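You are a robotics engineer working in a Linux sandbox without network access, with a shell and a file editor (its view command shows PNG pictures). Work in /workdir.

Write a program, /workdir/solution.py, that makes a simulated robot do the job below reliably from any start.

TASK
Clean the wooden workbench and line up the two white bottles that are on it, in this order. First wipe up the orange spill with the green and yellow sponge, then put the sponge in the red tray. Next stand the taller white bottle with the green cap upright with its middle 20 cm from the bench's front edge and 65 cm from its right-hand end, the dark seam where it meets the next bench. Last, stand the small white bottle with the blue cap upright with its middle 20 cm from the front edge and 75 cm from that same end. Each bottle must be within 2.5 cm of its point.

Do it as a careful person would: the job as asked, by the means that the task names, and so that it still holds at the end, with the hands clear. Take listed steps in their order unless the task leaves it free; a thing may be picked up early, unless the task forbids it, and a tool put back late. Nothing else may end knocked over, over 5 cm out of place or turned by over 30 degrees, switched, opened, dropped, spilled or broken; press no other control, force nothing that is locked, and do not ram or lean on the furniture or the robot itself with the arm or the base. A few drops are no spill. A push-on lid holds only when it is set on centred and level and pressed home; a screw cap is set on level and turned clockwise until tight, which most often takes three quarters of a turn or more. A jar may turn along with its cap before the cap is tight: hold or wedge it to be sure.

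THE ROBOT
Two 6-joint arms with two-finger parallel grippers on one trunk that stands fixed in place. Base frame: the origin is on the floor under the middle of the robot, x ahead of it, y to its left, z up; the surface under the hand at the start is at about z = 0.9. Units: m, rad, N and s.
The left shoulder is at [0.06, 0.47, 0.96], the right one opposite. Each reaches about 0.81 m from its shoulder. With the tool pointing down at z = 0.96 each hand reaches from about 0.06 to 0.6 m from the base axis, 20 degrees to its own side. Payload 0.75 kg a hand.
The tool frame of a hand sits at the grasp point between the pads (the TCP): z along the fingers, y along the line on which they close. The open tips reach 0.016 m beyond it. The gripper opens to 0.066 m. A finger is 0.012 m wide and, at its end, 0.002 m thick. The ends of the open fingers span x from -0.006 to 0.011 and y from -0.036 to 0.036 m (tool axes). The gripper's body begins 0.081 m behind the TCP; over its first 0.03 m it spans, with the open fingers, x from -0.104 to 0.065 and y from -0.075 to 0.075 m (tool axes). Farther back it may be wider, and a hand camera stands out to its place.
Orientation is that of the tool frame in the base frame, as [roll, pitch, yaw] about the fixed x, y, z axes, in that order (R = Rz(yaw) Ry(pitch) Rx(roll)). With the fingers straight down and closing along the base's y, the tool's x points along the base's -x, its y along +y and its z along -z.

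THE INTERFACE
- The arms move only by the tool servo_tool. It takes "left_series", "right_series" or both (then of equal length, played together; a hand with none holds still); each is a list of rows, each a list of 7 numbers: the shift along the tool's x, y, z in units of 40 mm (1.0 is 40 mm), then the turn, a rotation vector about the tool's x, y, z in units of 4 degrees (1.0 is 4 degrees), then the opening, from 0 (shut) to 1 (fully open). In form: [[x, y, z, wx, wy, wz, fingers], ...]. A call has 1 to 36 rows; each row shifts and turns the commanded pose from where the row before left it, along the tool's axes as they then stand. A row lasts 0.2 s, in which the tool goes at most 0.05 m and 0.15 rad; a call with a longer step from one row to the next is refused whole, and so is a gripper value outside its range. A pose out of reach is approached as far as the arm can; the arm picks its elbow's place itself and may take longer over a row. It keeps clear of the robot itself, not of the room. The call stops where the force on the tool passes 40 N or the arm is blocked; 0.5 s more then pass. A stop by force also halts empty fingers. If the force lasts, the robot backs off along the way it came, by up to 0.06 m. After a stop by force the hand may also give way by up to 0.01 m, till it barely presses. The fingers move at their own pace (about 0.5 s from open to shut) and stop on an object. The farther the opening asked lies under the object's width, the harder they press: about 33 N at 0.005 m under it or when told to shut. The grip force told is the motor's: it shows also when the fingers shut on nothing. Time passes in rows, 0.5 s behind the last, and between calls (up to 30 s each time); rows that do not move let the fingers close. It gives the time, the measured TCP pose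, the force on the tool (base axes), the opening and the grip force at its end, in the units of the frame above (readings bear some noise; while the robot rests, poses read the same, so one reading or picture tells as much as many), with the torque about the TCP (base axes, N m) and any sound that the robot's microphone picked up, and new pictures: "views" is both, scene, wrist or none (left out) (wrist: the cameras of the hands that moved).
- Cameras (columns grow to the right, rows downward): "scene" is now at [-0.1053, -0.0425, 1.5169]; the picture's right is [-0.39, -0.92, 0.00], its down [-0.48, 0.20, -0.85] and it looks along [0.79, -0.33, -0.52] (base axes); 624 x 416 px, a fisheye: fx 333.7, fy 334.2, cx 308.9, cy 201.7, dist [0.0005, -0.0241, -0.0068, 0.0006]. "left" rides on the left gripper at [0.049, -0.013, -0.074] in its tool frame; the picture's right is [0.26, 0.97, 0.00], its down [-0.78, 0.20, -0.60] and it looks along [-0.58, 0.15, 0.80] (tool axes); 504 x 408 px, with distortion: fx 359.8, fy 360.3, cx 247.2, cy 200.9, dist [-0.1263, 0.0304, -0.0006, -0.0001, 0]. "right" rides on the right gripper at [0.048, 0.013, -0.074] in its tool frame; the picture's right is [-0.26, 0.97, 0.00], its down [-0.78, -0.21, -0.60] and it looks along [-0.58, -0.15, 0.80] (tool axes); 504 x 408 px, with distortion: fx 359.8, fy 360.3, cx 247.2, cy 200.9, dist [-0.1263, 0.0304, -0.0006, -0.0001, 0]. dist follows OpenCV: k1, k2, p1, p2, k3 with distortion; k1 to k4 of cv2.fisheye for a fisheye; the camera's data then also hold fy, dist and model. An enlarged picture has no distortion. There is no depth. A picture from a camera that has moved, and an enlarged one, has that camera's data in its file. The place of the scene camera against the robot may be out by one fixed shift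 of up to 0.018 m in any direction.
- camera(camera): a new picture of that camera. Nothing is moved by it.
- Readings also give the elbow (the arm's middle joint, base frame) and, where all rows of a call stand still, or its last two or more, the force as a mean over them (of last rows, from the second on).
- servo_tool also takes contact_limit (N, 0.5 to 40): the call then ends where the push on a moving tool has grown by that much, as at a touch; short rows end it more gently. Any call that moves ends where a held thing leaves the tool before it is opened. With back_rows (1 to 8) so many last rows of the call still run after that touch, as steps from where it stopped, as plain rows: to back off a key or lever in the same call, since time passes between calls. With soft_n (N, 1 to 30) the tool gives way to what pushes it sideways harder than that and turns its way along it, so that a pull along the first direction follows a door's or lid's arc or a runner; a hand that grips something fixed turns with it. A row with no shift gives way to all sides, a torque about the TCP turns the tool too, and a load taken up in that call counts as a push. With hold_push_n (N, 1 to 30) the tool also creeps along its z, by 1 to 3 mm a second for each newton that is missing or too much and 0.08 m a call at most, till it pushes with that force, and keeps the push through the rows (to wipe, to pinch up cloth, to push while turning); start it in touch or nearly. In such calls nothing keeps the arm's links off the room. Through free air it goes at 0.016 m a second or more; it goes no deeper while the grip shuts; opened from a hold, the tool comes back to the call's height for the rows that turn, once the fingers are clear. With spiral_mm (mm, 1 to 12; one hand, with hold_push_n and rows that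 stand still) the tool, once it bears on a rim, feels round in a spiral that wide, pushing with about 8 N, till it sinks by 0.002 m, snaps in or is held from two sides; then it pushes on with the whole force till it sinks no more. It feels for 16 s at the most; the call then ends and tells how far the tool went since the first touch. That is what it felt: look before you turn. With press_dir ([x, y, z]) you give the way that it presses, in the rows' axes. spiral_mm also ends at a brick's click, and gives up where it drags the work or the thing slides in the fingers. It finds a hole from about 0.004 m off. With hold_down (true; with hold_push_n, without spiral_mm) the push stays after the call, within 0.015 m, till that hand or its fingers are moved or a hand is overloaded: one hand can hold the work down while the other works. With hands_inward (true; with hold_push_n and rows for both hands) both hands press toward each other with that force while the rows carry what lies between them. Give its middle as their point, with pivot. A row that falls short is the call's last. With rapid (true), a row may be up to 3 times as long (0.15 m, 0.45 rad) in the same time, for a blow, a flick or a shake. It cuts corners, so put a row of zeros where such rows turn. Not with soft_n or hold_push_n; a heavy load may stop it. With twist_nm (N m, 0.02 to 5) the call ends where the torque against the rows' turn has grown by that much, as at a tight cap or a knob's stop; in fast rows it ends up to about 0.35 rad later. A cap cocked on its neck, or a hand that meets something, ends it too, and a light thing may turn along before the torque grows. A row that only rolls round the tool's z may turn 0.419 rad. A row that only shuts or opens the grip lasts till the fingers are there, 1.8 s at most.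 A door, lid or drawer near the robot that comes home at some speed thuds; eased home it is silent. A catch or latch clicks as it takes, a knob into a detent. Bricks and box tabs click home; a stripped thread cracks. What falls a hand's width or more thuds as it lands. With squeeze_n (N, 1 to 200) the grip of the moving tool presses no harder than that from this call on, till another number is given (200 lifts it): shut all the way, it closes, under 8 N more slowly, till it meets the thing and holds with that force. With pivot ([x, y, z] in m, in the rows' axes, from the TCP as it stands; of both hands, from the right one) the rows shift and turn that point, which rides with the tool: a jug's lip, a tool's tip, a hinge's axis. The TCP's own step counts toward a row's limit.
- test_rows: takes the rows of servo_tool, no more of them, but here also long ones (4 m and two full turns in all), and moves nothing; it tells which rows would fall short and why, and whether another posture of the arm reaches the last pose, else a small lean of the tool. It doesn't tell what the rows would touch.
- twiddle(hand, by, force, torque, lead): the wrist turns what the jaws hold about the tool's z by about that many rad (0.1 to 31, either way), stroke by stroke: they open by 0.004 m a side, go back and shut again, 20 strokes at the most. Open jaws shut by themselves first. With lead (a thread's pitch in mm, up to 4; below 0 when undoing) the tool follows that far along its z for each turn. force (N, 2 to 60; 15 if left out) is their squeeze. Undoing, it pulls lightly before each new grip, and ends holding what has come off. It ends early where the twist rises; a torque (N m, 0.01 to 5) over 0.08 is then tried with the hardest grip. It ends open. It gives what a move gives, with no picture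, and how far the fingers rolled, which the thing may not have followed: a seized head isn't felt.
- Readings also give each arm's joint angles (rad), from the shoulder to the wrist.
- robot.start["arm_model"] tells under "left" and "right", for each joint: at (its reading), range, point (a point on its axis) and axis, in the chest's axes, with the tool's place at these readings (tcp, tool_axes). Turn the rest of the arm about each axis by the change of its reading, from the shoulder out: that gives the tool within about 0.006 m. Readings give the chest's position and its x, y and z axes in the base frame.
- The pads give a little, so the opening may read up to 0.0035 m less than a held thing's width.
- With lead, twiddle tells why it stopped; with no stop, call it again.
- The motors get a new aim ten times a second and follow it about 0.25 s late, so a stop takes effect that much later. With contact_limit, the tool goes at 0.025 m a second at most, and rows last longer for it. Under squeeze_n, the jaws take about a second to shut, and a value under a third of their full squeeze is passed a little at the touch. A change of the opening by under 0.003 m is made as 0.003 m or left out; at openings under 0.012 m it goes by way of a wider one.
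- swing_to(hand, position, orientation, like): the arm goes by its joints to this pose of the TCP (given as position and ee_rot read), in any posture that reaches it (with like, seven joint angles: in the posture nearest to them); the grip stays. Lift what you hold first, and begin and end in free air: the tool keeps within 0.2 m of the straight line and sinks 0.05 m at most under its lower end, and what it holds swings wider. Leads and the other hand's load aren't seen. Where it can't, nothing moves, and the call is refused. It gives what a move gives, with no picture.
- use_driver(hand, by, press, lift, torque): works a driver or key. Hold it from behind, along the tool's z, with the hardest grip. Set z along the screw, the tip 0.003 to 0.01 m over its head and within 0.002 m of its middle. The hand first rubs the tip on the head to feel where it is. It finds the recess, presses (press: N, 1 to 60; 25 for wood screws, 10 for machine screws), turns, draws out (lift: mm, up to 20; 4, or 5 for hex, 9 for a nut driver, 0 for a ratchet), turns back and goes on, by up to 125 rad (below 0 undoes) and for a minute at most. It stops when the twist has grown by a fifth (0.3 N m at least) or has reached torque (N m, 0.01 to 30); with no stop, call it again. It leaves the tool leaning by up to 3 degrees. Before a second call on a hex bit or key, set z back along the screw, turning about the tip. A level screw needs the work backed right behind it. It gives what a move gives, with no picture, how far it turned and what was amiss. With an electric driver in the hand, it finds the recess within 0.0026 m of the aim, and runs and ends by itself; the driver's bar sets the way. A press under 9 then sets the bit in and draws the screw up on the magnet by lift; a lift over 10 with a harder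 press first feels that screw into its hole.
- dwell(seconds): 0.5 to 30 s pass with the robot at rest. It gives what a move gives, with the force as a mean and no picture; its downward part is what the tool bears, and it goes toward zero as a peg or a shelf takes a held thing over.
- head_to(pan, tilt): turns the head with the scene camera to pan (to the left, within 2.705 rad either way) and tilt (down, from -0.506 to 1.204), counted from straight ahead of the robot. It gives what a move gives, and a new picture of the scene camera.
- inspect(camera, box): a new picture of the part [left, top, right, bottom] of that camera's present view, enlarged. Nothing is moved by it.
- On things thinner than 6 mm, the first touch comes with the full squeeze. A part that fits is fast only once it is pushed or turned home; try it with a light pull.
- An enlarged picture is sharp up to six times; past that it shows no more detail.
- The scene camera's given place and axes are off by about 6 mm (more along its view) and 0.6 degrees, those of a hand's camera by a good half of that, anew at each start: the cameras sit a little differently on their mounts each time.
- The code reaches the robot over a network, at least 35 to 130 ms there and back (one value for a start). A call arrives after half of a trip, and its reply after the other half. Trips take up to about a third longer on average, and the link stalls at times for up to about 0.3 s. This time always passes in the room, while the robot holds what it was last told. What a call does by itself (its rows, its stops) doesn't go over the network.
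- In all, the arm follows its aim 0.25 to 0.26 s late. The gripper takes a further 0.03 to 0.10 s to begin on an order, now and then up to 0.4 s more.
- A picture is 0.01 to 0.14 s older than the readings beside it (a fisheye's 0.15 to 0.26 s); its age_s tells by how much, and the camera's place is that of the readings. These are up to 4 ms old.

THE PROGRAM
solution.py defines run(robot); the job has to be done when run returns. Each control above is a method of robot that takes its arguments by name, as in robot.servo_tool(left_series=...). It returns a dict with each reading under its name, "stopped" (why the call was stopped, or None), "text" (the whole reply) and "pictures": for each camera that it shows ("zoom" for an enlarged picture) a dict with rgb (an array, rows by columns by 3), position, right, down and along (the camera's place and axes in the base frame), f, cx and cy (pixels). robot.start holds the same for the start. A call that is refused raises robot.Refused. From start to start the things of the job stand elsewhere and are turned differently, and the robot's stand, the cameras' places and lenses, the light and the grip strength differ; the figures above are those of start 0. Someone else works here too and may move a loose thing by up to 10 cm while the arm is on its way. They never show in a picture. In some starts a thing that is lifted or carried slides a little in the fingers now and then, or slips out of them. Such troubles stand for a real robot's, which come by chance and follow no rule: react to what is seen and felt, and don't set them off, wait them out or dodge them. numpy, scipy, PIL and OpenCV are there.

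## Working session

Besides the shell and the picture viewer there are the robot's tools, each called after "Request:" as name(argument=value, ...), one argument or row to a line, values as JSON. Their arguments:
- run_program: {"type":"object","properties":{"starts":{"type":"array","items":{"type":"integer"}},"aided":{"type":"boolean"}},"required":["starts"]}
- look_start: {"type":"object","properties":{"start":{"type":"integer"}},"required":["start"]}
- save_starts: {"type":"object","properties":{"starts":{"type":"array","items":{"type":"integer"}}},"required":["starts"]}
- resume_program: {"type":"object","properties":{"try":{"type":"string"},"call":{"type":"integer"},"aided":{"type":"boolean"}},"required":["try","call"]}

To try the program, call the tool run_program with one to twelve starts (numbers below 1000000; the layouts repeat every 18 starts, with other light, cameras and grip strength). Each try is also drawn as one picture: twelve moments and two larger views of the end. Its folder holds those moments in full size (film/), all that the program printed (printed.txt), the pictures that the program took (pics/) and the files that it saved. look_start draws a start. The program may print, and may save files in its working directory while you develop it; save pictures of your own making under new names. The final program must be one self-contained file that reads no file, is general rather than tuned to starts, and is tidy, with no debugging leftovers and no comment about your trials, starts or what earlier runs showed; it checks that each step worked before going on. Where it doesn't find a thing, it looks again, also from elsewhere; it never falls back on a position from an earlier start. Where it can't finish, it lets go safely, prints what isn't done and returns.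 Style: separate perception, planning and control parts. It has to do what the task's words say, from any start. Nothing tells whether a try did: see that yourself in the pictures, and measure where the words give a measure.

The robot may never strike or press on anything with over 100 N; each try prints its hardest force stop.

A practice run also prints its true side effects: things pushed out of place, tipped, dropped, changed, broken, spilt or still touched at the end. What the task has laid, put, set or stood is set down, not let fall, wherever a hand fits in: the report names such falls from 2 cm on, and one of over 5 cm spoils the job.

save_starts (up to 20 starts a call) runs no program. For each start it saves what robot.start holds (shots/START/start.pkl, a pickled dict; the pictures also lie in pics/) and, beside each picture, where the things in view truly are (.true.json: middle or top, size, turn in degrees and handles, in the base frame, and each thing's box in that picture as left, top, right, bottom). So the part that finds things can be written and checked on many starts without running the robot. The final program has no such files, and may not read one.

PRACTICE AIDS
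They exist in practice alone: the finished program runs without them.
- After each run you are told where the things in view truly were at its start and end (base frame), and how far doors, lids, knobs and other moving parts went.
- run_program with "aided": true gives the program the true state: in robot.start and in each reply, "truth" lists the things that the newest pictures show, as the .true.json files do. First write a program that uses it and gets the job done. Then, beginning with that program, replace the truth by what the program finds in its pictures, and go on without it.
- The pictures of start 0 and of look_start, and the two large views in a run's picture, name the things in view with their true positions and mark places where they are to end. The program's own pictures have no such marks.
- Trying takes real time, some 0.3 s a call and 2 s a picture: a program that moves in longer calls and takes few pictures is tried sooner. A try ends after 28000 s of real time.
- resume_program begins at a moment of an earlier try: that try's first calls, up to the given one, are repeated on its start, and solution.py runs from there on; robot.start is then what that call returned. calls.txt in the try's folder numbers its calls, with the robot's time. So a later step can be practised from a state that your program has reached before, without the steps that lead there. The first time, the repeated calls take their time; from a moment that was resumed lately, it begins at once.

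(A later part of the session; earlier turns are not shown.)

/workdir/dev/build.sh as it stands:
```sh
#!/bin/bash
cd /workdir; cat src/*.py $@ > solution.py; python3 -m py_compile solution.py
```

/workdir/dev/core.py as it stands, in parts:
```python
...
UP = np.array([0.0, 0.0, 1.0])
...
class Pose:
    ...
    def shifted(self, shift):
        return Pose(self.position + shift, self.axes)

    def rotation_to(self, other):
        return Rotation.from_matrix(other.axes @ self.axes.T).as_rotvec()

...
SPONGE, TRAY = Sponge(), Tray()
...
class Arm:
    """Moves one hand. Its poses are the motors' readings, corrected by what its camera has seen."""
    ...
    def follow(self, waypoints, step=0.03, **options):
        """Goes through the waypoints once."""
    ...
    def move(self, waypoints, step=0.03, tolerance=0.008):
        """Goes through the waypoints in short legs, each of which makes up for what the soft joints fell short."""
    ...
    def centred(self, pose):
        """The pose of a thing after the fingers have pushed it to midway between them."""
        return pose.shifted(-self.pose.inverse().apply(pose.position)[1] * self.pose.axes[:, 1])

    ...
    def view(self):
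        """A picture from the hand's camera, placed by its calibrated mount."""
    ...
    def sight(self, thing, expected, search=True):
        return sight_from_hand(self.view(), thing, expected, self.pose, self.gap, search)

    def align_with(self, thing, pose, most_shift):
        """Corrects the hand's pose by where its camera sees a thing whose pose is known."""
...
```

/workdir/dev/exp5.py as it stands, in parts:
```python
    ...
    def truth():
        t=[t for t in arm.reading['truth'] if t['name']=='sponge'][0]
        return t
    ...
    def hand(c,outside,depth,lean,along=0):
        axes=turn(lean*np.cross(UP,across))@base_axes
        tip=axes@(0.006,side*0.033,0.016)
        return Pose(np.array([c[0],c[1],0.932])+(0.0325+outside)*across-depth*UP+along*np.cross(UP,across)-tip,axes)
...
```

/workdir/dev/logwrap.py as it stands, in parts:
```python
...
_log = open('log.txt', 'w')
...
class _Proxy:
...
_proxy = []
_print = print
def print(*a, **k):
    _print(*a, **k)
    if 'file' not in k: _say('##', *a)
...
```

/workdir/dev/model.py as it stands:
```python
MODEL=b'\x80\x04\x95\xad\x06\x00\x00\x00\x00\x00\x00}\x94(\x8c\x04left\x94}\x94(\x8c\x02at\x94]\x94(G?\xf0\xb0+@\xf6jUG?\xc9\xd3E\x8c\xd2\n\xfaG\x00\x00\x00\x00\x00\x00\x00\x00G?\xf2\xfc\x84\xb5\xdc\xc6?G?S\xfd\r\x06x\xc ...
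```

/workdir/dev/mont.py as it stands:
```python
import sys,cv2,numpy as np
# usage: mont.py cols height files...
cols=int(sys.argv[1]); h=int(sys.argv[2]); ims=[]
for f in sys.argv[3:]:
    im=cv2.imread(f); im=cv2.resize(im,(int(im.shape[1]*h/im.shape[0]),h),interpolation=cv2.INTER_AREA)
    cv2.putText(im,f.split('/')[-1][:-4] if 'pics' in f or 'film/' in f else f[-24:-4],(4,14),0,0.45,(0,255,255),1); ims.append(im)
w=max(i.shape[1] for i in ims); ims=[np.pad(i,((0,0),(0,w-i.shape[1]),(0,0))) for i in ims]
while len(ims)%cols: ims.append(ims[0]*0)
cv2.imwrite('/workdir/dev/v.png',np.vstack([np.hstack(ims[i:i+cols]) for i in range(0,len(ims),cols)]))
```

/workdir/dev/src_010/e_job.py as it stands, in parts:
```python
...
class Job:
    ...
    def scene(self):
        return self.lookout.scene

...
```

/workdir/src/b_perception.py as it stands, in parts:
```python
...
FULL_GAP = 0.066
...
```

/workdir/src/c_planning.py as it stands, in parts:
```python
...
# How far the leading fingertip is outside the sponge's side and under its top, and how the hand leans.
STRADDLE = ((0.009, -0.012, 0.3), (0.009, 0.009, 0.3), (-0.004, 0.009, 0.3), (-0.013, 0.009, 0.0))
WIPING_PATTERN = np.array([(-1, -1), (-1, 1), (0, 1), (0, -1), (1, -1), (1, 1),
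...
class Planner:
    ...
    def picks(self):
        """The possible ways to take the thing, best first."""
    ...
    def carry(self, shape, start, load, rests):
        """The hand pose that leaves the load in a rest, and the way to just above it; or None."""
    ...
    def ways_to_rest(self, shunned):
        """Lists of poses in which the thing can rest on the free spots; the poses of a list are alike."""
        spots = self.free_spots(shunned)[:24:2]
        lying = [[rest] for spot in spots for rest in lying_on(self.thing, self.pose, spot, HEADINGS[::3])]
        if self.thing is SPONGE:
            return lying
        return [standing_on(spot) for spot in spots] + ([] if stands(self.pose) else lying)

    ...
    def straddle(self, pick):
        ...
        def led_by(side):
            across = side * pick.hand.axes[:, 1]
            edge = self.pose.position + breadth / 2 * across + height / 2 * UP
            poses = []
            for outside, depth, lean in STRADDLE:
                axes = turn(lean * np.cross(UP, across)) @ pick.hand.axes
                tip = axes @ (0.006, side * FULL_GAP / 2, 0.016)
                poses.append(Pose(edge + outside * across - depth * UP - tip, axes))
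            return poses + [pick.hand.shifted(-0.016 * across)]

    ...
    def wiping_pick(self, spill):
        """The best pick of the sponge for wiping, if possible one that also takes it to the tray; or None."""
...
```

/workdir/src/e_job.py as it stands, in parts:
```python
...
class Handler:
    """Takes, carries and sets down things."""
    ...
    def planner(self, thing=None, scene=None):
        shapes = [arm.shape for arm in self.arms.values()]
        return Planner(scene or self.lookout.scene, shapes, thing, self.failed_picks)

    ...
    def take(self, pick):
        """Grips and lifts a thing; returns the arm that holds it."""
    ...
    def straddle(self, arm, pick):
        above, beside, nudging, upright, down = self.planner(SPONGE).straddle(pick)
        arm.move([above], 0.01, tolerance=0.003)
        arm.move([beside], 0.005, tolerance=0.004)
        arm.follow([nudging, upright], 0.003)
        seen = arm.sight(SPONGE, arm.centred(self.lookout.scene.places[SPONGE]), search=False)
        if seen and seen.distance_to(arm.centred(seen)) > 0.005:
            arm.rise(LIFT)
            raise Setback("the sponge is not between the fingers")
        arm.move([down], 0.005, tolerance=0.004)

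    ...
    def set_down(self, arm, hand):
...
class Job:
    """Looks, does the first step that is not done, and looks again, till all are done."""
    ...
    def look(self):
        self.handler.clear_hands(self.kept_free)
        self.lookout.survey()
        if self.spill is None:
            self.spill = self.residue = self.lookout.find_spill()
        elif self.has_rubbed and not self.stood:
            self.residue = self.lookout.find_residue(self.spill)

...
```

```bash
cd /workdir; grep -h "set_fingers<grip" runs/016*/log.txt | cut -c1-120 | head -20
python3 - <<'EOF'
import re
p='src/c_planning.py'; s=open(p).read()
s=s.replace("STRADDLE = ((0.009, -0.012, 0.3), (0.009, 0.009, 0.3), (-0.004, 0.009, 0.3), (-0.013, 0.009, 0.0))",
"STRADDLE = ((0.009, -0.012, 0.4), (0.009, 0.008, 0.4), (0.001, 0.008, 0.4), (-0.003, 0.008, 0.32),\n            (-0.005, 0.008, 0.22), (-0.007, 0.008, 0.11), (-0.009, 0.009, 0.0))")
s=s.replace("""                tip = axes @ (0.006, side * FULL_GAP / 2, 0.016)
""","""                tip = min((axes @ (x, side * FULL_GAP / 2, 0.016) for x in (-0.002, 0.011)), key=lambda v: v[2])
""")
s=s.replace("return poses + [pick.hand.shifted(-0.016 * across)]","return poses + [pick.hand.shifted(-0.011 * across)]")
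open(p,'w').write(s)
p='src/e_job.py'; s=open(p).read()
s=s.replace("""        above, beside, nudging, upright, down = self.planner(SPONGE).straddle(pick)
        arm.move([above], 0.01, tolerance=0.003)
        arm.move([beside], 0.005, tolerance=0.004)
        arm.follow([nudging, upright], 0.003)
        seen = arm.sight(SPONGE, arm.centred(self.lookout.scene.places[SPONGE]), search=False)
""","""        above, beside, *nudges, down = self.planner(SPONGE).straddle(pick)
        pose = self.lookout.scene.places[SPONGE]
        arm.move([above], 0.01, tolerance=0.003)
        arm.align_with(SPONGE, pose, most_shift=0.012)
        arm.move([beside], 0.005, tolerance=0.003)
        for nudge in nudges:
            arm.follow([nudge], 0.004)
        seen = arm.sight(SPONGE, arm.centred(pose), search=False)
""")
open(p,'w').write(s)
EOF
cat > dev/exp6.py <<'EOF'


def run(robot):
    """Takes the sponge again and again."""
    px=_Proxy(robot); _proxy.append(px)
    job=Job(px); h=job.handler; rng=np.random.default_rng(int(robot.start['left_position'][1]*1e5)%1000+SEED)
    stats=[]; tops=[]
    orig=Arm._servo
    def servo(self,rows,**o):
        r=orig(self,rows,**o); t=px.truth.get('sponge')
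        tops.append(round((t['top_z']-0.932)*1000) if t and not self.is_gripping else None); return r
    Arm._servo=servo
    st=Handler.straddle
    def straddle(self,arm,pick):
        tops.clear()
        try: st(self,arm,pick)
        finally: _print('   tips',[t for t in tops if t is not None], 'tilt',int(np.degrees(np.arccos(-pick.hand.axes[2,2]))),arm.side)
    Handler.straddle=straddle
    for i in range(CYCLES):
        try:
            job.look()
            pl=h.planner(SPONGE)
            pick=pl.wiping_pick(job.spill) if i%2==0 else pl.picks[rng.integers(min(4,len(pl.picks)))]
            pick=pick or pl.picks[0]
            arm=h.take(pick)
            pl=h.planner(SPONGE); ways=pl.ways_to_rest(job.kept_free); rng.shuffle(ways)
            plan=next(filter(None,(pl.carry(arm.shape,arm.pose,arm.load,r) for r in ways)))
            arm.move(plan[1],0.02); h.set_down(arm,plan[0])
        except Setback as e: print('Setback',e)
    job.look(); _log.close(); _pickle.dump(_sights, open('sights.pkl', 'wb'))
SEED,CYCLES=0,6
EOF
dev/build.sh dev/logwrap.py dev/exp6.py
```

```text
27 ser set_fingers<grip r2 t33 p[0.278, -0.135, 0.93] F[2.3, 1.7, 1.2] g0.029/11.8 STOP stopped in row 2 (right hand): t
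28 ser set_fingers<grip r2 t35 p[0.278, -0.135, 0.93] F[2.2, 2.1, 1.3] g0.030/11.3
71 ser set_fingers<grip l2 t86 p[0.437, 0.21, 0.966] F[-7.4, 7.9, -0.3] g0.044/32.9 | tall  [0.44, 0.207, 0.965] 0
101 ser set_fingers<grip l2 t120 p[0.296, 0.17, 0.942] F[-4.4, 9.3, 0.1] g0.028/33.2 | small [0.292, 0.168, 0.945] 0
29 ser set_fingers<grip r2 t45 p[0.281, -0.118, 0.921] F[-11.5, -13.1, 0.1] g0.030/11.2 | spong [0.281, -0.116, 0.917] 0
76 ser set_fingers<grip l2 t105 p[0.431, 0.13, 0.971] F[-9.6, 7.6, -0.7] g0.045/26.7 | tall  [0.429, 0.133, 0.965] 0
109 ser set_fingers<grip l2 t143 p[0.293, 0.114, 0.938] F[-4.3, 6.7, 2.3] g0.030/27.1 | small [0.293, 0.114, 0.946] 0
27 ser set_fingers<grip r2 t34 p[0.308, -0.217, 0.927] F[-2.3, -5.6, 4.6] g0.030/12.1 | spong [0.315, -0.222, 0.917] 0.9
74 ser set_fingers<grip l2 t93 p[0.48, 0.112, 0.98] F[-7.6, 4.1, 3.2] g0.044/32.5 | tall  [0.478, 0.118, 0.965] 0
105 ser set_fingers<grip l2 t126 p[0.397, 0.139, 0.948] F[-2.6, 1.2, 2.4] g0.029/30.3 | small [0.392, 0.14, 0.946] 1
27 ser set_fingers<grip r2 t38 p[0.322, -0.225, 0.925] F[0.8, 2.6, -0.4] g0.031/10.9 STOP stopped in row 2 (right hand):
28 ser set_fingers<grip r2 t40 p[0.322, -0.225, 0.925] F[1.4, 1.4, 1.1] g0.030/11.8 | spong [0.32, -0.225, 0.917] 0.934
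75 ser set_fingers<grip r2 t100 p[0.448, 0.033, 0.968] F[-6.9, -8.8, 0.1] g0.044/32.5
107 ser set_fingers<grip l2 t136 p[0.382, 0.072, 0.943] F[-3.7, 3.8, 2.0] g0.029/32.4 | small [0.378, 0.068, 0.945] 0
27 ser set_fingers<grip r2 t35 p[0.349, -0.282, 0.924] F[14.8, 3.7, 0.1] g0.029/2.3 | spong [0.348, -0.287, 0.933] 0.965
56 ser set_fingers<grip r2 t74 p[0.355, -0.285, 0.954] F[6.2, 1.8, 0.1] g0.028/2.4 | spong [0.352, -0.288, 0.933] 0.967
28 ser set_fingers<grip r2 t31 p[0.306, -0.13, 0.927] F[-1.4, -3.3, 1.2] g0.030/11.4 | spong [0.304, -0.128, 0.917] 0.93
78 ser set_fingers<grip l2 t92 p[0.488, 0.178, 0.996] F[5.1, 0.8, 7.0] g0.045/31.8 | tall  [0.486, 0.177, 0.965] 0
108 ser set_fingers<grip l2 t124 p[0.404, 0.178, 0.943] F[-4.3, 0.9, 0.0] g0.029/31.5 | small [0.403, 0.18, 0.946] 1
```

Request:
run_program(
  starts=[17,1,10,15],
  aided=true,
)

```text
start 17: the program crashed; ended at 311 s after 248 calls; force stops 0; side effects: sponge is still touched; picture: runs/019_start17/film.png
truly, at the start (base frame, m): sponge middle [0.363, -0.283, 0.916]; red tray middle [0.504, -0.294, 0.922], turned 101.0 degrees; tyre sealant bottle middle [0.473, 0.062, 0.965], turned 25.0 degrees; tyre bench top top [0.418, -0.03, 0.9], turned -90.0 degrees; thread lock bottle middle [0.287, 0.089, 0.945], turned 155.0 degrees; tube patch middle [0.35, -0.37, 0.901], turned 90.0 degrees; tube patch middle [0.37, -0.41, 0.901], turned 90.0 degrees; tube patch middle [0.35, -0.45, 0.901], turned 90.0 degrees; half-filled inner tube middle [0.45, -0.63, 0.915], turned 130.0 degrees
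truly, at the end (base frame, m): sponge middle [0.26, -0.528, 1.14]; red tray middle [0.504, -0.294, 0.922], turned 101.0 degrees; tyre sealant bottle middle [0.473, 0.062, 0.965], turned 25.0 degrees; tyre bench top top [0.418, -0.03, 0.9], turned -90.0 degrees; thread lock bottle middle [0.287, 0.089, 0.945], turned 155.0 degrees; tube patch middle [0.35, -0.45, 0.901], turned 90.0 degrees; tube patch middle [0.37, -0.41, 0.901], turned 90.0 degrees; scooter wheel middle [0.42, 0.57, 0.925], turned -70.0 degrees; tube patch middle [0.35, -0.37, 0.901], turned 90.0 degrees; half-filled inner tube middle [0.45, -0.63, 0.915], turned 130.0 degrees; rubber mallet middle [0.595, 0.27, 0.929], turned 90.0 degrees
truly, parts that move: patch press start button slides from 0 (shut) to 3 (open) mm: -0 at the start, -0 to -0 on the way, -0 at the end; patch press power switch turns from 0 (shut) to 50 (open) degrees: -0 at the start, -0 to -0 on the way, -0 at the end; compressor power switch turns from 0 (shut) to 50 (open) degrees: -0 at the start, -0 to -0 on the way, -0 at the end; compressor drain valve turns from 0 (shut) to 90 (open) degrees: -0 at the start, -0 to -0 on the way, -0 at the end
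   tips [0, 0, 0, 0, 0, 1, 0, 0, 0, 0, 0] tilt 24 right
   tips [0, 0, 0, 0, 0, 0, 0, 0, 0, 0, 0, 0, 1, 4] tilt 24 right
   tips [0, 0, 0, 0, 0, 1, 0, 0, 0, 0, 0, 0] tilt 24 right
   tips [0, 0, 0, 0, 0, 0, 2, 0, 0, 0, 0] tilt 29 right
Setback not found: sponge
Setback not found: sponge
Traceback (most recent call last):
  File "solution.py", line 1711, in run
    job.look(); _log.close(); _pickle.dump(_sights, open('sights.pkl', 'wb'))
    ~~~~~~~~^^
  File "solution.py", line 1544, in look
    self.lookout.survey()
    ~~~~~~~~~~~~~~~~~~~^^
  File "solution.py", line 1672, in _survey_logged
    _survey(self)
    ~~~~~~~^^^^^^
  File "solution.py", line 1347, in survey
    raise Setback("not found: " + ", ".join(missing))
<run_path>.Setback: not found: sponge

start 1: the program crashed; ended at 300 s after 240 calls; force stops 0; side effects: sponge is still touched; picture: runs/019_start1/film.png
truly, at the start (base frame, m): sponge middle [0.261, 0.021, 0.916]; red tray middle [0.45, -0.18, 0.922], turned 90.0 degrees; tyre sealant bottle middle [0.428, 0.266, 0.965], turned -68.0 degrees; tyre bench top top [0.368, 0.12, 0.9], turned -90.0 degrees; thread lock bottle middle [0.323, 0.281, 0.945], turned -138.0 degrees; tube patch middle [0.3, -0.22, 0.901], turned 90.0 degrees; tube patch middle [0.32, -0.26, 0.901], turned 90.0 degrees; tube patch middle [0.3, -0.3, 0.901], turned 90.0 degrees; air hose middle [0.637, 0.143, 0.912]; rubber mallet middle [0.545, 0.42, 0.929], turned 90.0 degrees; half-filled inner tube middle [0.4, -0.48, 0.915], turned 130.0 degrees
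truly, at the end (base frame, m): sponge middle [0.273, -0.516, 1.135]; red tray middle [0.45, -0.18, 0.922], turned 90.0 degrees; tyre sealant bottle middle [0.428, 0.266, 0.965], turned -68.0 degrees; tyre bench top top [0.368, 0.12, 0.9], turned -90.0 degrees; thread lock bottle middle [0.323, 0.281, 0.945], turned -138.0 degrees; half-filled inner tube middle [0.4, -0.48, 0.915], turned 130.0 degrees; tube patch middle [0.298, -0.3, 0.901], turned 89.0 degrees; half-filled inner tube middle [0.36, -0.75, 0.915], turned 130.0 degrees; rubber mallet middle [0.545, 0.42, 0.929], turned 90.0 degrees; tube patch middle [0.32, -0.26, 0.901], turned 90.0 degrees; scooter wheel middle [0.37, 0.72, 0.925], turned -70.0 degrees; patch press power switch middle [0.58, -0.555, 0.924], turned to -0.0 degrees (shut 0.0, open 50.0); patch press start button middle [0.593, -0.5, 0.93], slid to -0.0 (shut 0.0, open 0.003); tube patch middle [0.3, -0.22, 0.901], turned 90.0 degrees
truly, parts that move: patch press power switch turns from 0 (shut) to 50 (open) degrees: -0 at the start, -0 to -0 on the way, -0 at the end; patch press start button slides from 0 (shut) to 3 (open) mm: -0 at the start, -0 to -0 on the way, -0 at the end; compressor power switch turns from 0 (shut) to 50 (open) degrees: -0 at the start, -0 to -0 on the way, -0 at the end; tyre inflator fill button slides from 0 (shut) to 3 (open) mm: -0 at the start, -0 to -0 on the way, -0 at the end; tyre inflator pressure dial turns from 0 (shut) to 120 (open) degrees: -0 at the start, -0 to -0 on the way, -0 at the end; bead breaker lever turns from 0 (shut) to 70 (open) degrees: -0 at the start, -0 to -0 on the way, -0 at the end
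   tips [0, 0] tilt 24 right
Setback the hand's camera does not see the sponge where it was
   tips [0, 0, 0, 0, 0, 7, 0, 0, 0, 0, 0] tilt 24 left
   tips [0, 0, 0, 0, 0, 1, 0, 0, 0, 0, 0] tilt 20 left
   tips [0, 0, 0, 0, 0, 0, 1, 1, 0, 0, 0] tilt 20 left
   tips [0, 0, 0, 0, 0, 3, 0, 0, 0, 0, 0, 0] tilt 24 right
Setback not found: sponge
Traceback (most recent call last):
  File "solution.py", line 1711, in run
    job.look(); _log.close(); _pickle.dump(_sights, open('sights.pkl', 'wb'))
    ~~~~~~~~^^
  File "solution.py", line 1544, in look
    self.lookout.survey()
    ~~~~~~~~~~~~~~~~~~~^^
  File "solution.py", line 1672, in _survey_logged
    _survey(self)
    ~~~~~~~^^^^^^
  File "solution.py", line 1347, in survey
    raise Setback("not found: " + ", ".join(missing))
<run_path>.Setback: not found: sponge

start 10: the program ran to its end; ended at 352 s after 277 calls; force stops 0; side effects: sponge was dropped, not set down; sponge was let fall 13 cm into its place; picture: runs/019_start10/film.png
truly, at the start (base frame, m): sponge middle [0.405, -0.148, 0.916]; red tray middle [0.447, -0.337, 0.922], turned 167.0 degrees; tyre sealant bottle middle [0.441, 0.126, 0.965], turned 99.0 degrees; tyre bench top top [0.368, 0.02, 0.9], turned -90.0 degrees; thread lock bottle middle [0.261, 0.155, 0.945], turned -34.0 degrees; tube patch middle [0.3, -0.32, 0.901], turned 90.0 degrees; tube patch middle [0.32, -0.36, 0.901], turned 90.0 degrees; tube patch middle [0.3, -0.4, 0.901], turned 90.0 degrees; air hose middle [0.637, 0.043, 0.912]; half-filled inner tube middle [0.4, -0.58, 0.915], turned 130.0 degrees; air chuck middle [0.71, -0.085, 0.957], turned -90.0 degrees
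truly, at the end (base frame, m): sponge middle [0.297, -0.251, 0.916]; red tray middle [0.447, -0.337, 0.922], turned 167.0 degrees; tyre sealant bottle middle [0.441, 0.126, 0.965], turned 99.0 degrees; tyre bench top top [0.368, 0.02, 0.9], turned -90.0 degrees; thread lock bottle middle [0.261, 0.155, 0.945], turned -34.0 degrees; half-filled inner tube middle [0.4, -0.58, 0.915], turned 130.0 degrees; tube patch middle [0.3, -0.4, 0.901], turned 90.0 degrees; scooter wheel middle [0.37, 0.62, 0.925], turned -70.0 degrees; tube patch middle [0.32, -0.36, 0.901], turned 90.0 degrees; tube patch middle [0.3, -0.32, 0.901], turned 90.0 degrees; rubber mallet middle [0.545, 0.32, 0.929], turned 90.0 degrees; patch press start button middle [0.593, -0.6, 0.93], slid to -0.0 (shut 0.0, open 0.003); patch press power switch middle [0.58, -0.655, 0.924], turned to -0.0 degrees (shut 0.0, open 50.0); half-filled inner tube middle [0.36, -0.85, 0.915], turned 130.0 degrees
truly, parts that move: patch press start button slides from 0 (shut) to 3 (open) mm: -0 at the start, -0 to -0 on the way, -0 at the end; patch press power switch turns from 0 (shut) to 50 (open) degrees: -0 at the start, -0 to -0 on the way, -0 at the end; tyre inflator vent button slides from 0 (shut) to 3 (open) mm: -0 at the start, -0 to -0 on the way, -0 at the end; tyre inflator fill button slides from 0 (shut) to 3 (open) mm: -0 at the start, -0 to -0 on the way, -0 at the end; bead breaker lever turns from 0 (shut) to 70 (open) degrees: -0 at the start, -0 to -0 on the way, -0 at the end
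   tips [0, 0, 0, 0, 0, 0, 0, 0, 1, 0, 0, 1] tilt 24 right
   tips [0, 0, 0, 0, 0, 4, 5, 5, 6, 0] tilt 12 right
   tips [0, 0, 0, 0, 0, 0, 0, 1, 0, 0, 0, 0] tilt 12 right
   tips [0, 0, 0, 0, 0, 0, 0, 0, 0, 0, 1, 0] tilt 12 right
   tips [0, 0, 0, 0, 0, 1, 0, 0, 0, 0, 0] tilt 24 right
   tips [0, 0, 0, 0, 0, 1, 1, 0, 0, 0, 0] tilt 24 right

start 15: the program ran to its end; ended at 291 s after 264 calls; force stops 0; side effects: none; picture: runs/019_start15/film.png
truly, at the start (base frame, m): sponge middle [0.313, -0.24, 0.916]; red tray middle [0.457, -0.224, 0.922], turned 85.0 degrees; tyre sealant bottle middle [0.474, 0.118, 0.965], turned -84.0 degrees; tyre bench top top [0.368, 0.02, 0.9], turned -90.0 degrees; thread lock bottle middle [0.39, 0.141, 0.945], turned -27.0 degrees; tube patch middle [0.3, -0.32, 0.901], turned 90.0 degrees; tube patch middle [0.32, -0.36, 0.901], turned 90.0 degrees; tube patch middle [0.3, -0.4, 0.901], turned 90.0 degrees; air hose middle [0.637, 0.043, 0.912]; air chuck middle [0.71, -0.085, 0.957], turned -90.0 degrees
truly, at the end (base frame, m): sponge middle [0.293, -0.214, 0.916]; red tray middle [0.457, -0.224, 0.922], turned 85.0 degrees; tyre sealant bottle middle [0.474, 0.118, 0.965], turned -84.0 degrees; tyre bench top top [0.368, 0.02, 0.9], turned -90.0 degrees; thread lock bottle middle [0.39, 0.141, 0.945], turned -27.0 degrees; half-filled inner tube middle [0.4, -0.58, 0.915], turned 130.0 degrees; tube patch middle [0.3, -0.4, 0.901], turned 90.0 degrees; scooter wheel middle [0.37, 0.62, 0.925], turned -70.0 degrees; tube patch middle [0.321, -0.361, 0.901], turned 90.0 degrees; tube patch middle [0.301, -0.328, 0.901], turned 92.0 degrees; rubber mallet middle [0.545, 0.32, 0.929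], turned 90.0 degrees; patch press start button middle [0.593, -0.6, 0.93], slid to -0.0 (shut 0.0, open 0.003); patch press power switch middle [0.58, -0.655, 0.924], turned to -0.0 degrees (shut 0.0, open 50.0); half-filled inner tube middle [0.36, -0.85, 0.915], turned 130.0 degrees
truly, parts that move: patch press start button slides from 0 (shut) to 3 (open) mm: -0 at the start, -0 to -0 on the way, -0 at the end; patch press power switch turns from 0 (shut) to 50 (open) degrees: -0 at the start, -0 to -0 on the way, -0 at the end
   tips [0, 0, 0, 0, 0, 5, 0, 0, 0, 0, 0] tilt 24 right
   tips [0, 0, 0, 0, 0, 4, 2, 0, 0, 0, 0] tilt 24 right
   tips [0, 0, 0, 0, 0, 2, 2, 3, 0, 1, 0] tilt 24 right
   tips [2, 2, 2, 2, 2, 3, 3, 2, 3, 3, 2] tilt 12 right
   tips [0, 0, 0, 0, 0, 0, 1, 2, 2, 2, 0, 0] tilt 24 right
   tips [0, 0, 0, 0, 0, 2, 2, 3, 2, 0, 0] tilt 12 right
```

```bash
cd /workdir; for s in 17 1 10 15; do echo == $s; grep -A2 -B1 "let_go" runs/019_start$s/log.txt | sed 's/, /,/g; s/ser //; s/ t[0-9]* / /; s/ F\[[^]]*\]//' | cut -c1-130 | grep -v '^--' | awk '{printf "%s%s", $0, (NR%4==0?"\n\n":"\n")}' | grep -v park | grep -v '^$'; done
```

```text
== 17
== 1
== 10
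== 15
```

```bash
cd /workdir; for s in 17 1 10; do echo == $s; grep -A1 -B1 "set_fingers<let_go" runs/019_start$s/log.txt | sed 's/, /,/g; s/ser //; s/ t[0-9]* / /; s/ F\[[^]]*\]//' | cut -c1-130 ; done; sed -n 30,60p runs/019_start17/log.txt | cut -c1-150
```

```text
== 17
== 1
== 10
26 ser servo<straddle r3 t31 p[0.364, -0.279, 0.946] F[-12.0, -2.7, -4.8] g0.066/0.0 | spong [0.369, -0.283, 0.917] 0.933
27 ser servo<straddle r3 t32 p[0.365, -0.277, 0.942] F[-12.8, -3.9, -3.8] g0.066/0.1 | spong [0.369, -0.283, 0.916] 0.932
28 ser servo<straddle r4 t33 p[0.37, -0.278, 0.938] F[-13.6, -2.8, -3.3] g0.066/0.1 | spong [0.37, -0.283, 0.916] 0.932
29 ser servo<straddle r4 t35 p[0.374, -0.278, 0.935] F[-14.9, -3.1, -2.7] g0.066/0.1 | spong [0.372, -0.283, 0.916] 0.932
30 cam view<sight
    sight sponge tool-axes shift [-2.0, 0.4, -5.7] turn [0.8, -0.6, 1.6] in-tool [11.5, 0.4, 17.1] corr [0.4, 0.8, -8.3] [3.3, -0.5, 0.5]
31 ser servo<move r4 t36 p[0.379, -0.278, 0.924] F[3.6, 1.4, 6.3] g0.066/0.0 | spong [0.377, -0.284, 0.916] 0.932
32 ser servo<move r2 t37 p[0.377, -0.281, 0.919] F[10.5, 3.8, 11.3] g0.066/0.0 | spong [0.376, -0.284, 0.916] 0.932
33 ser servo<set_fingers r2 t39 p[0.377, -0.281, 0.919] F[10.6, 2.6, 9.9] g0.030/12.3 | spong [0.376, -0.284, 0.917] 0.934
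34 ser servo<rise r2 t40 p[0.371, -0.283, 0.922] F[-1.6, -0.5, -9.7] g0.030/12.2 | spong [0.37, -0.287, 0.919] 0.937
35 ser servo<rise r2 t41 p[0.371, -0.284, 0.939] F[-2.2, -0.5, -9.8] g0.030/11.5 | spong [0.37, -0.287, 0.935] 0.953
36 ser servo<move r4 t43 p[0.319, -0.233, 0.942] F[-4.4, -2.3, -7.8] g0.030/11.6 | spong [0.319, -0.233, 0.937] 0.954
37 ser servo<move r5 t44 p[0.326, -0.171, 0.946] F[-13.4, -9.6, -4.0] g0.030/11.9 | spong [0.327, -0.169, 0.94] 0.957
38 ser servo<move r3 t45 p[0.34, -0.137, 0.94] F[-14.5, -11.7, -3.8] g0.030/12.3 | spong [0.34, -0.133, 0.934] 0.951
39 ser servo<lower r1 t46 p[0.342, -0.136, 0.935] F[-4.2, -3.2, 2.0] g0.030/12.0 | spong [0.341, -0.132, 0.929] 0.946
40 ser servo<lower r3 t48 p[0.342, -0.136, 0.932] F[4.5, 3.8, 6.8] g0.030/12.3 | spong [0.342, -0.132, 0.926] 0.943
41 ser servo<lower r3 t49 p[0.341, -0.137, 0.926] F[3.8, 2.8, 6.1] g0.030/12.2 | spong [0.341, -0.134, 0.92] 0.937
42 ser servo<lower r3 t50 p[0.341, -0.138, 0.922] F[4.5, 3.8, 7.7] g0.030/12.0 | spong [0.341, -0.134, 0.917] 0.933
43 ser servo<set_fingers r2 t51 p[0.34, -0.14, 0.922] F[-3.2, -4.5, 7.8] g0.065/0.1 | spong [0.339, -0.137, 0.916] 0.932
44 ser servo<set_down r2 t52 p[0.342, -0.14, 0.973] F[-3.3, -0.6, -8.4] g0.066/0.1 | spong [0.334, -0.144, 0.916] 0.932
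45 ser servo<park r6 t54 p[0.368, -0.16, 1.052] F[-8.8, -5.1, -9.5] g0.066/0.1
46 ser servo<park r3 t55 p[0.367, -0.162, 1.123] F[-21.4, -14.2, -15.2] g0.066/0.0
47 ser servo<park r21 t60 p[0.274, -0.519, 1.146] F[7.1, -1.4, 3.0] g0.066/0.1
48 ins zoom<survey
49 ins zoom<survey
50 ins zoom<survey
51 ins zoom<survey
52 ins zoom<survey
    survey {'small': ([0.289, 0.088], 0), 'tall ': ([0.475, 0.06], 0), 'red t': ([0.508, -0.297], 0), 'spong': ([0.335, -0.146], 0)} corner [0.2684, -
53 ser servo<move r4 t64 p[0.29, -0.443, 1.118] F[3.1, -0.2, 8.6] g0.066/0.0
54 ser servo<move r5 t65 p[0.311, -0.362, 1.082] F[-0.3, -1.3, 5.1] g0.066/0.2
```

```bash
cd /workdir; for s in 17 1 10 15; do echo == $s; grep -B2 "servo<set_down" runs/019_start$s/log.txt | grep -v '^--' | sed 's/, /,/g; s/ser servo<//; s/ t[0-9]* / /; s/ F\[[^]]*\]//; s/ r[0-9]* p/ /; s/ | spong//; s/set_fingers/open/; s/set_down/up/' | paste - - - | cut -c1-230; done; grep -A4 "servo<set_down" runs/019_start10/log.txt | grep "park.*spong" | cut -c1-160
```

```text
== 17
42 lower [0.341,-0.138,0.922] g0.030/12.0 [0.341,-0.134,0.917] 0.933	43 open [0.34,-0.14,0.922] g0.065/0.1 [0.339,-0.137,0.916] 0.932	44 up [0.342,-0.14,0.973] g0.066/0.1 [0.334,-0.144,0.916] 0.932
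91 lower [0.346,-0.071,0.926] g0.030/10.8 [0.332,-0.064,0.925] 0.951	92 open [0.346,-0.072,0.925] g0.066/0.0 [0.332,-0.063,0.916] 0.932	93 up [0.343,-0.075,0.977] g0.066/0.1 [0.332,-0.067,0.916] 0.932
138 lower [0.356,-0.238,0.92] g0.031/13.4 [0.356,-0.239,0.916] 0.934	139 open [0.361,-0.236,0.922] g0.065/0.0 [0.362,-0.238,0.916] 0.932	140 up [0.354,-0.237,0.974] g0.066/0.1 [0.354,-0.24,0.916] 0.932
186 lower [0.346,-0.09,0.924] g0.030/11.4 [0.34,-0.09,0.923] 0.945	187 open [0.345,-0.09,0.924] g0.066/0.2 [0.342,-0.089,0.916] 0.932	188 up [0.345,-0.093,0.978] g0.066/0.3 [0.341,-0.091,0.971] 0.987
== 1
65 lower l3 p[0.296,0.176,0.926] g0.030/10.8 [0.293,0.177,0.917] 0.933	66 open l2 p[0.296,0.176,0.926] g0.066/0.0 [0.293,0.177,0.916] 0.932	67 up l2 p[0.293,0.178,0.982] g0.066/0.2 [0.289,0.175,0.95] 0.974
107 lower l3 p[0.297,0.178,0.926] g0.030/11.3 [0.292,0.176,0.917] 0.934	108 open l2 p[0.296,0.178,0.926] g0.066/0.0 [0.292,0.176,0.916] 0.932	109 up l2 p[0.295,0.179,0.982] g0.066/0.0 [0.291,0.179,0.916] 0.932
152 lower l3 p[0.297,-0.074,0.93] g0.030/10.0 [0.295,-0.073,0.919] 0.937	153 open l2 p[0.296,-0.074,0.929] g0.066/0.1 [0.295,-0.074,0.916] 0.932	154 up l2 p[0.296,-0.074,0.985] g0.066/0.0
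197 lower [0.296,-0.304,0.919] g0.030/11.6 [0.299,-0.303,0.92] 0.938	198 open [0.295,-0.304,0.917] g0.066/0.2 [0.299,-0.302,0.918] 0.934	199 up [0.291,-0.306,0.979] g0.066/0.1 [0.291,-0.302,0.97] 0.987
== 10
46 lower [0.294,-0.246,0.935] g0.030/9.7 [0.299,-0.249,0.917] 0.937	47 open [0.293,-0.246,0.931] g0.066/0.1 [0.299,-0.249,0.916] 0.932	48 up [0.292,-0.247,0.991] g0.066/0.1 [0.298,-0.25,0.916] 0.932
90 lower [0.44,-0.178,0.923] g0.030/11.3 [0.441,-0.181,0.917] 0.933	91 open [0.438,-0.178,0.921] g0.065/0.0 [0.44,-0.182,0.916] 0.932	92 up [0.439,-0.177,0.971] g0.066/0.0 [0.438,-0.182,0.916] 0.932
134 lower [0.297,-0.0,0.924] g0.030/11.5 [0.296,0.003,0.919] 0.937	135 open [0.297,-0.0,0.921] g0.066/0.2 [0.298,0.003,0.916] 0.932	136 up [0.296,-0.002,0.972] g0.066/0.1 [0.298,0.002,0.916] 0.932
182 lower [0.296,-0.142,0.931] g0.031/9.9 [0.298,-0.131,0.918] 0.937	183 open [0.296,-0.142,0.93] g0.066/0.0 [0.298,-0.132,0.916] 0.932	184 up [0.297,-0.142,0.985] g0.066/0.1 [0.319,-0.13,0.916] 0.932
223 lower [0.296,-0.137,0.926] g0.031/11.5 [0.297,-0.14,0.917] 0.933	224 open [0.296,-0.139,0.925] g0.064/0.0 [0.296,-0.141,0.916] 0.932	225 up [0.296,-0.14,0.98] g0.066/0.1 [0.291,-0.147,0.94] 0.965
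267 lower [0.302,-0.246,0.922] g0.031/11.7 [0.299,-0.249,0.916] 0.934	268 open [0.303,-0.247,0.921] g0.065/0.0 [0.301,-0.25,0.916] 0.932	269 up [0.297,-0.249,0.978] g0.066/0.2 [0.297,-0.251,0.916] 0.932
== 15
41 lower [0.293,-0.205,0.929] g0.030/10.6 [0.295,-0.211,0.917] 0.934	42 open [0.293,-0.205,0.929] g0.066/0.0 [0.295,-0.211,0.916] 0.932	43 up [0.291,-0.207,0.986] g0.066/0.0 [0.294,-0.213,0.916] 0.932
83 lower [0.298,-0.24,0.93] g0.030/10.1 [0.302,-0.243,0.921] 0.939	84 open [0.298,-0.24,0.93] g0.066/0.0 [0.303,-0.244,0.916] 0.932	85 up [0.299,-0.244,0.989] g0.066/0.1 [0.302,-0.244,0.916] 0.932
126 lower [0.298,-0.314,0.93] g0.030/11.3 [0.297,-0.319,0.918] 0.935	127 open [0.298,-0.314,0.931] g0.066/0.0 [0.297,-0.319,0.918] 0.934	128 up [0.297,-0.316,0.988] g0.066/0.1 [0.297,-0.321,0.918] 0.934
168 lower [0.301,-0.069,0.927] g0.030/10.6 [0.305,-0.073,0.919] 0.937	169 open [0.301,-0.069,0.927] g0.066/0.0 [0.306,-0.074,0.916] 0.932	170 up [0.301,-0.07,0.982] g0.066/0.3 [0.306,-0.075,0.916] 0.932
213 lower [0.294,-0.237,0.928] g0.030/10.8 [0.295,-0.244,0.917] 0.934	214 open [0.294,-0.237,0.928] g0.066/0.0 [0.295,-0.243,0.916] 0.932	215 up [0.291,-0.239,0.987] g0.066/0.0 [0.292,-0.245,0.916] 0.932
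254 lower [0.294,-0.204,0.928] g0.030/11.2 [0.295,-0.212,0.917] 0.933	255 open [0.293,-0.203,0.928] g0.066/0.1 [0.295,-0.212,0.916] 0.932	256 up [0.292,-0.206,0.984] g0.066/0.0 [0.293,-0.214,0.916] 0.932
226 ser servo<park r6 t294 p[0.324, -0.158, 1.056] F[-4.2, -3.4, -8.9] g0.066/0.2 | spong [0.317, -0.163, 1.013] 1.041
227 ser servo<park r3 t295 p[0.321, -0.162, 1.13] F[-16.2, -11.9, -13.3] g0.066/0.0 | spong [0.315, -0.166, 1.087] 1.115
228 ser servo<park r19 t300 p[0.27, -0.519, 1.143] F[0.1, 1.5, -6.7] g0.066/0.0 | spong [0.283, -0.198, 0.916] 0.932
```

```bash
cd /workdir; cat > dev/exp7.py <<'EOF'

def run(robot):
    import pickle
    st=dict(robot.start); st.setdefault('arm_model', pickle.loads(MODEL)); robot.start=st
    arm=Arm(robot,'right')
    p0=arm.pose
    def show(tag):
        t=[t for t in arm.reading['truth'] if t['name']=='sponge'][0]
        print(tag,'hand',np.round((arm.pose.position-p0.position)*1000,1),'turn',np.round(np.degrees(p0.rotation_to(arm.pose)),1),'gap',arm.gap,t['centre'],t['top_z'])
    show('start'); print(np.round(p0.axes,2)); arm.view()
    for i in range(6):
        arm.follow([Pose(p0.position+(i+1)*0.006*UP,p0.axes)],0.003); show(i); arm.view()
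EOF
dev/build.sh dev/model.py dev/exp7.py
```

```text
(no output)
```

Request:
resume_program(
  try="019_start17",
  call=187,
  aided=true,
)

```text
start 17: the program ran to its end; ended at 229 s after 13 calls; force stops 0; side effects: sponge is still touched; picture: runs/020_start17/film.png
truly, at the start (base frame, m): sponge middle [0.363, -0.283, 0.916]; red tray middle [0.504, -0.294, 0.922], turned 101.0 degrees; tyre sealant bottle middle [0.473, 0.062, 0.965], turned 25.0 degrees; tyre bench top top [0.418, -0.03, 0.9], turned -90.0 degrees; thread lock bottle middle [0.287, 0.089, 0.945], turned 155.0 degrees; tube patch middle [0.35, -0.37, 0.901], turned 90.0 degrees; tube patch middle [0.37, -0.41, 0.901], turned 90.0 degrees; tube patch middle [0.35, -0.45, 0.901], turned 90.0 degrees; half-filled inner tube middle [0.45, -0.63, 0.915], turned 130.0 degrees
truly, at the end (base frame, m): sponge middle [0.341, -0.088, 0.951]; red tray middle [0.504, -0.294, 0.922], turned 101.0 degrees; tyre sealant bottle middle [0.473, 0.062, 0.965], turned 25.0 degrees; tyre bench top top [0.418, -0.03, 0.9], turned -90.0 degrees; thread lock bottle middle [0.287, 0.089, 0.945], turned 155.0 degrees; tube patch middle [0.35, -0.37, 0.901], turned 90.0 degrees; scooter wheel middle [0.42, 0.57, 0.925], turned -70.0 degrees; tube patch middle [0.37, -0.41, 0.901], turned 90.0 degrees; air hose middle [0.687, -0.007, 0.912]; tube patch middle [0.35, -0.45, 0.901], turned 90.0 degrees; rubber mallet middle [0.595, 0.27, 0.929], turned 90.0 degrees; air chuck middle [0.76, -0.135, 0.957], turned -90.0 degrees; small tyre middle [0.502, -0.252, 0.61], turned 115.0 degrees; small tyre middle [0.501, 0.195, 0.66], turned -161.0 degrees
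truly, parts that move: patch press power switch turns from 0 (shut) to 50 (open) degrees: -0 at the start, -0 to -0 on the way, -0 at the end
start hand [0. 0. 0.] turn [0. 0. 0.] gap 0.0656 [0.342, -0.089, 0.916] 0.932
[[-0.24 -0.95  0.2 ]
 [-0.81  0.31  0.49]
 [-0.53 -0.05 -0.84]]
0 hand [-0.2 -1.3 -0.3] turn [-0.1  0.5 -0.3] gap 0.0656 [0.341, -0.09, 0.916] 0.932
1 hand [-1.4 -3.3 -0.7] turn [-1.   1.2  0.1] gap 0.0656 [0.34, -0.091, 0.916] 0.932
2 hand [-0.1 -2.3 13.4] turn [-0.4  0.  -0.3] gap 0.0656 [0.342, -0.089, 0.93] 0.948
3 hand [-0.3  2.1 25.6] turn [-0.2  0.2 -0. ] gap 0.0656 [0.341, -0.085, 0.943] 0.96
4 hand [ 0.2  1.8 32.2] turn [ 0.4 -0.3  0.4] gap 0.0656 [0.342, -0.085, 0.949] 0.967
5 hand [-0.1 -1.4 34.4] turn [-0.3  0.1 -0.3] gap 0.0656 [0.341, -0.088, 0.951] 0.969
```

```bash
cd /workdir; p=runs/020_start17/pics; ls $p/*png | tail -8; python3 dev/mont.py 3 408 $(ls $p/*right.png | tail -7 | sed -n '1p;3p;6p')
```

```text
runs/020_start17/pics/220_right.png
runs/020_start17/pics/222_right.png
runs/020_start17/pics/224_right.png
runs/020_start17/pics/227_right.png
runs/020_start17/pics/229_right.png
runs/020_start17/pics/231_right.png
runs/020_start17/pics/233_right.png
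```

View /workdir/dev/v.png

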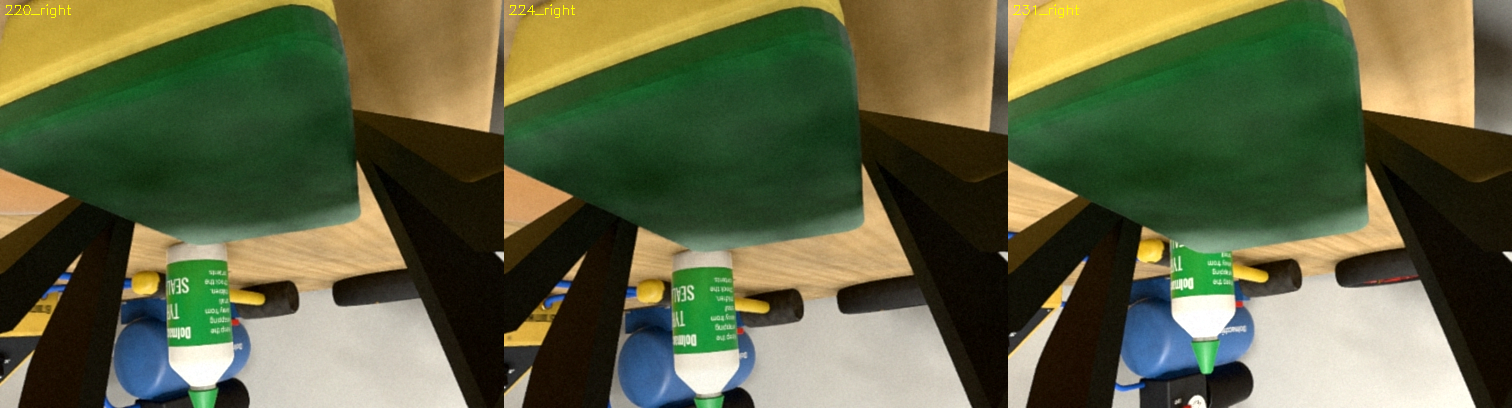

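```bash
cd /workdir; grep -B8 "## Setback the hand" runs/019_start1/log.txt | cut -c1-200; grep -h -A1 "view<sight" runs/019_start*/log.txt | grep "sight sponge" | awk 'NR%4==3' | head -3; python3 - <<'EOF'
import re,glob
for f in sorted(glob.glob('/workdir/runs/019_start*/log.txt')):
    L=open(f).read().split('\n')
    for i,l in enumerate(L):
        if 'sight sponge' in l and 'servo<move' in L[i-2] and ('servo<move' in L[i+1] or '##' in L[i+1]) and 'corr [0.0, 0.0, 0.0]' not in l:
            m=re.search(r'in-tool \[(.*?)\]',l)
            if not m or abs(float(m.group(1).split(',')[1]))>8: print(f[-12:-8],l[10:150])
EOF
```

```text
    sight sponge tool-axes shift [-9.0, -0.8, 8.4] turn [2.3, -0.3, -6.1] in-tool [-2.3, -0.5, 95.6] corr [0.0, 0.0, 0.0] [0.0, 0.0, 0.0]
18 ser servo<move r3 t24 p[0.257, 0.011, 0.969] F[-5.6, -15.6, -1.6] g0.066/0.0
19 cam view<sight
    sight sponge tool-axes shift [-1.0, 1.4, -1.1] turn [0.0, -0.2, -0.7] in-tool [4.2, 1.7, 59.3] corr [8.7, -2.8, -8.4] [-2.3, 0.3, 6.1]
20 ser servo<move r4 t26 p[0.249, 0.027, 0.969] F[-2.6, -10.0, 0.5] g0.066/0.1
21 ser servo<move r4 t28 p[0.242, 0.038, 0.97] F[-2.6, -14.8, -2.3] g0.066/0.1
22 cam view<sight
    sight sponge tool-axes shift [-10.7, 4.1, -6.5] turn [-0.7, -1.6, -0.3] in-tool [18.4, 9.4, 47.8] corr [9.6, -4.2, -7.2] [-2.3, 0.5, 6.8]
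## Setback the hand's camera does not see the sponge where it was
    sight sponge tool-axes shift [-10.7, 4.1, -6.5] turn [-0.7, -1.6, -0.3] in-tool [18.4, 9.4, 47.8] corr [9.6, -4.2, -7.2] [-2.3, 0.5, 6.8]
    sight sponge tool-axes shift [-0.4, 1.6, -1.0] turn [0.8, -0.1, 2.5] in-tool [13.1, 1.6, 21.9] corr [-2.3, -2.0, -4.5] [-0.1, -2.2, 1.7]
    sight sponge tool-axes shift [0.9, -1.1, -0.6] turn [-1.3, 0.2, -3.8] in-tool [15.3, -1.1, 22.3] corr [4.0, -1.1, -1.7] [0.3, 0.8, 1.3]
art1 sponge tool-axes shift [-10.7, 4.1, -6.5] turn [-0.7, -1.6, -0.3] in-tool [18.4, 9.4, 47.8] corr [9.6, -4.2, -7.2] [-2.3, 0.5, 6.8]
art1 sponge tool-axes shift [2.1, -3.3, 4.2] turn [0.4, 0.7, 2.3] in-tool [31.9, -8.7, 58.3] corr [5.5, 0.9, -10.3] [-2.1, -3.5, 5.8]
```

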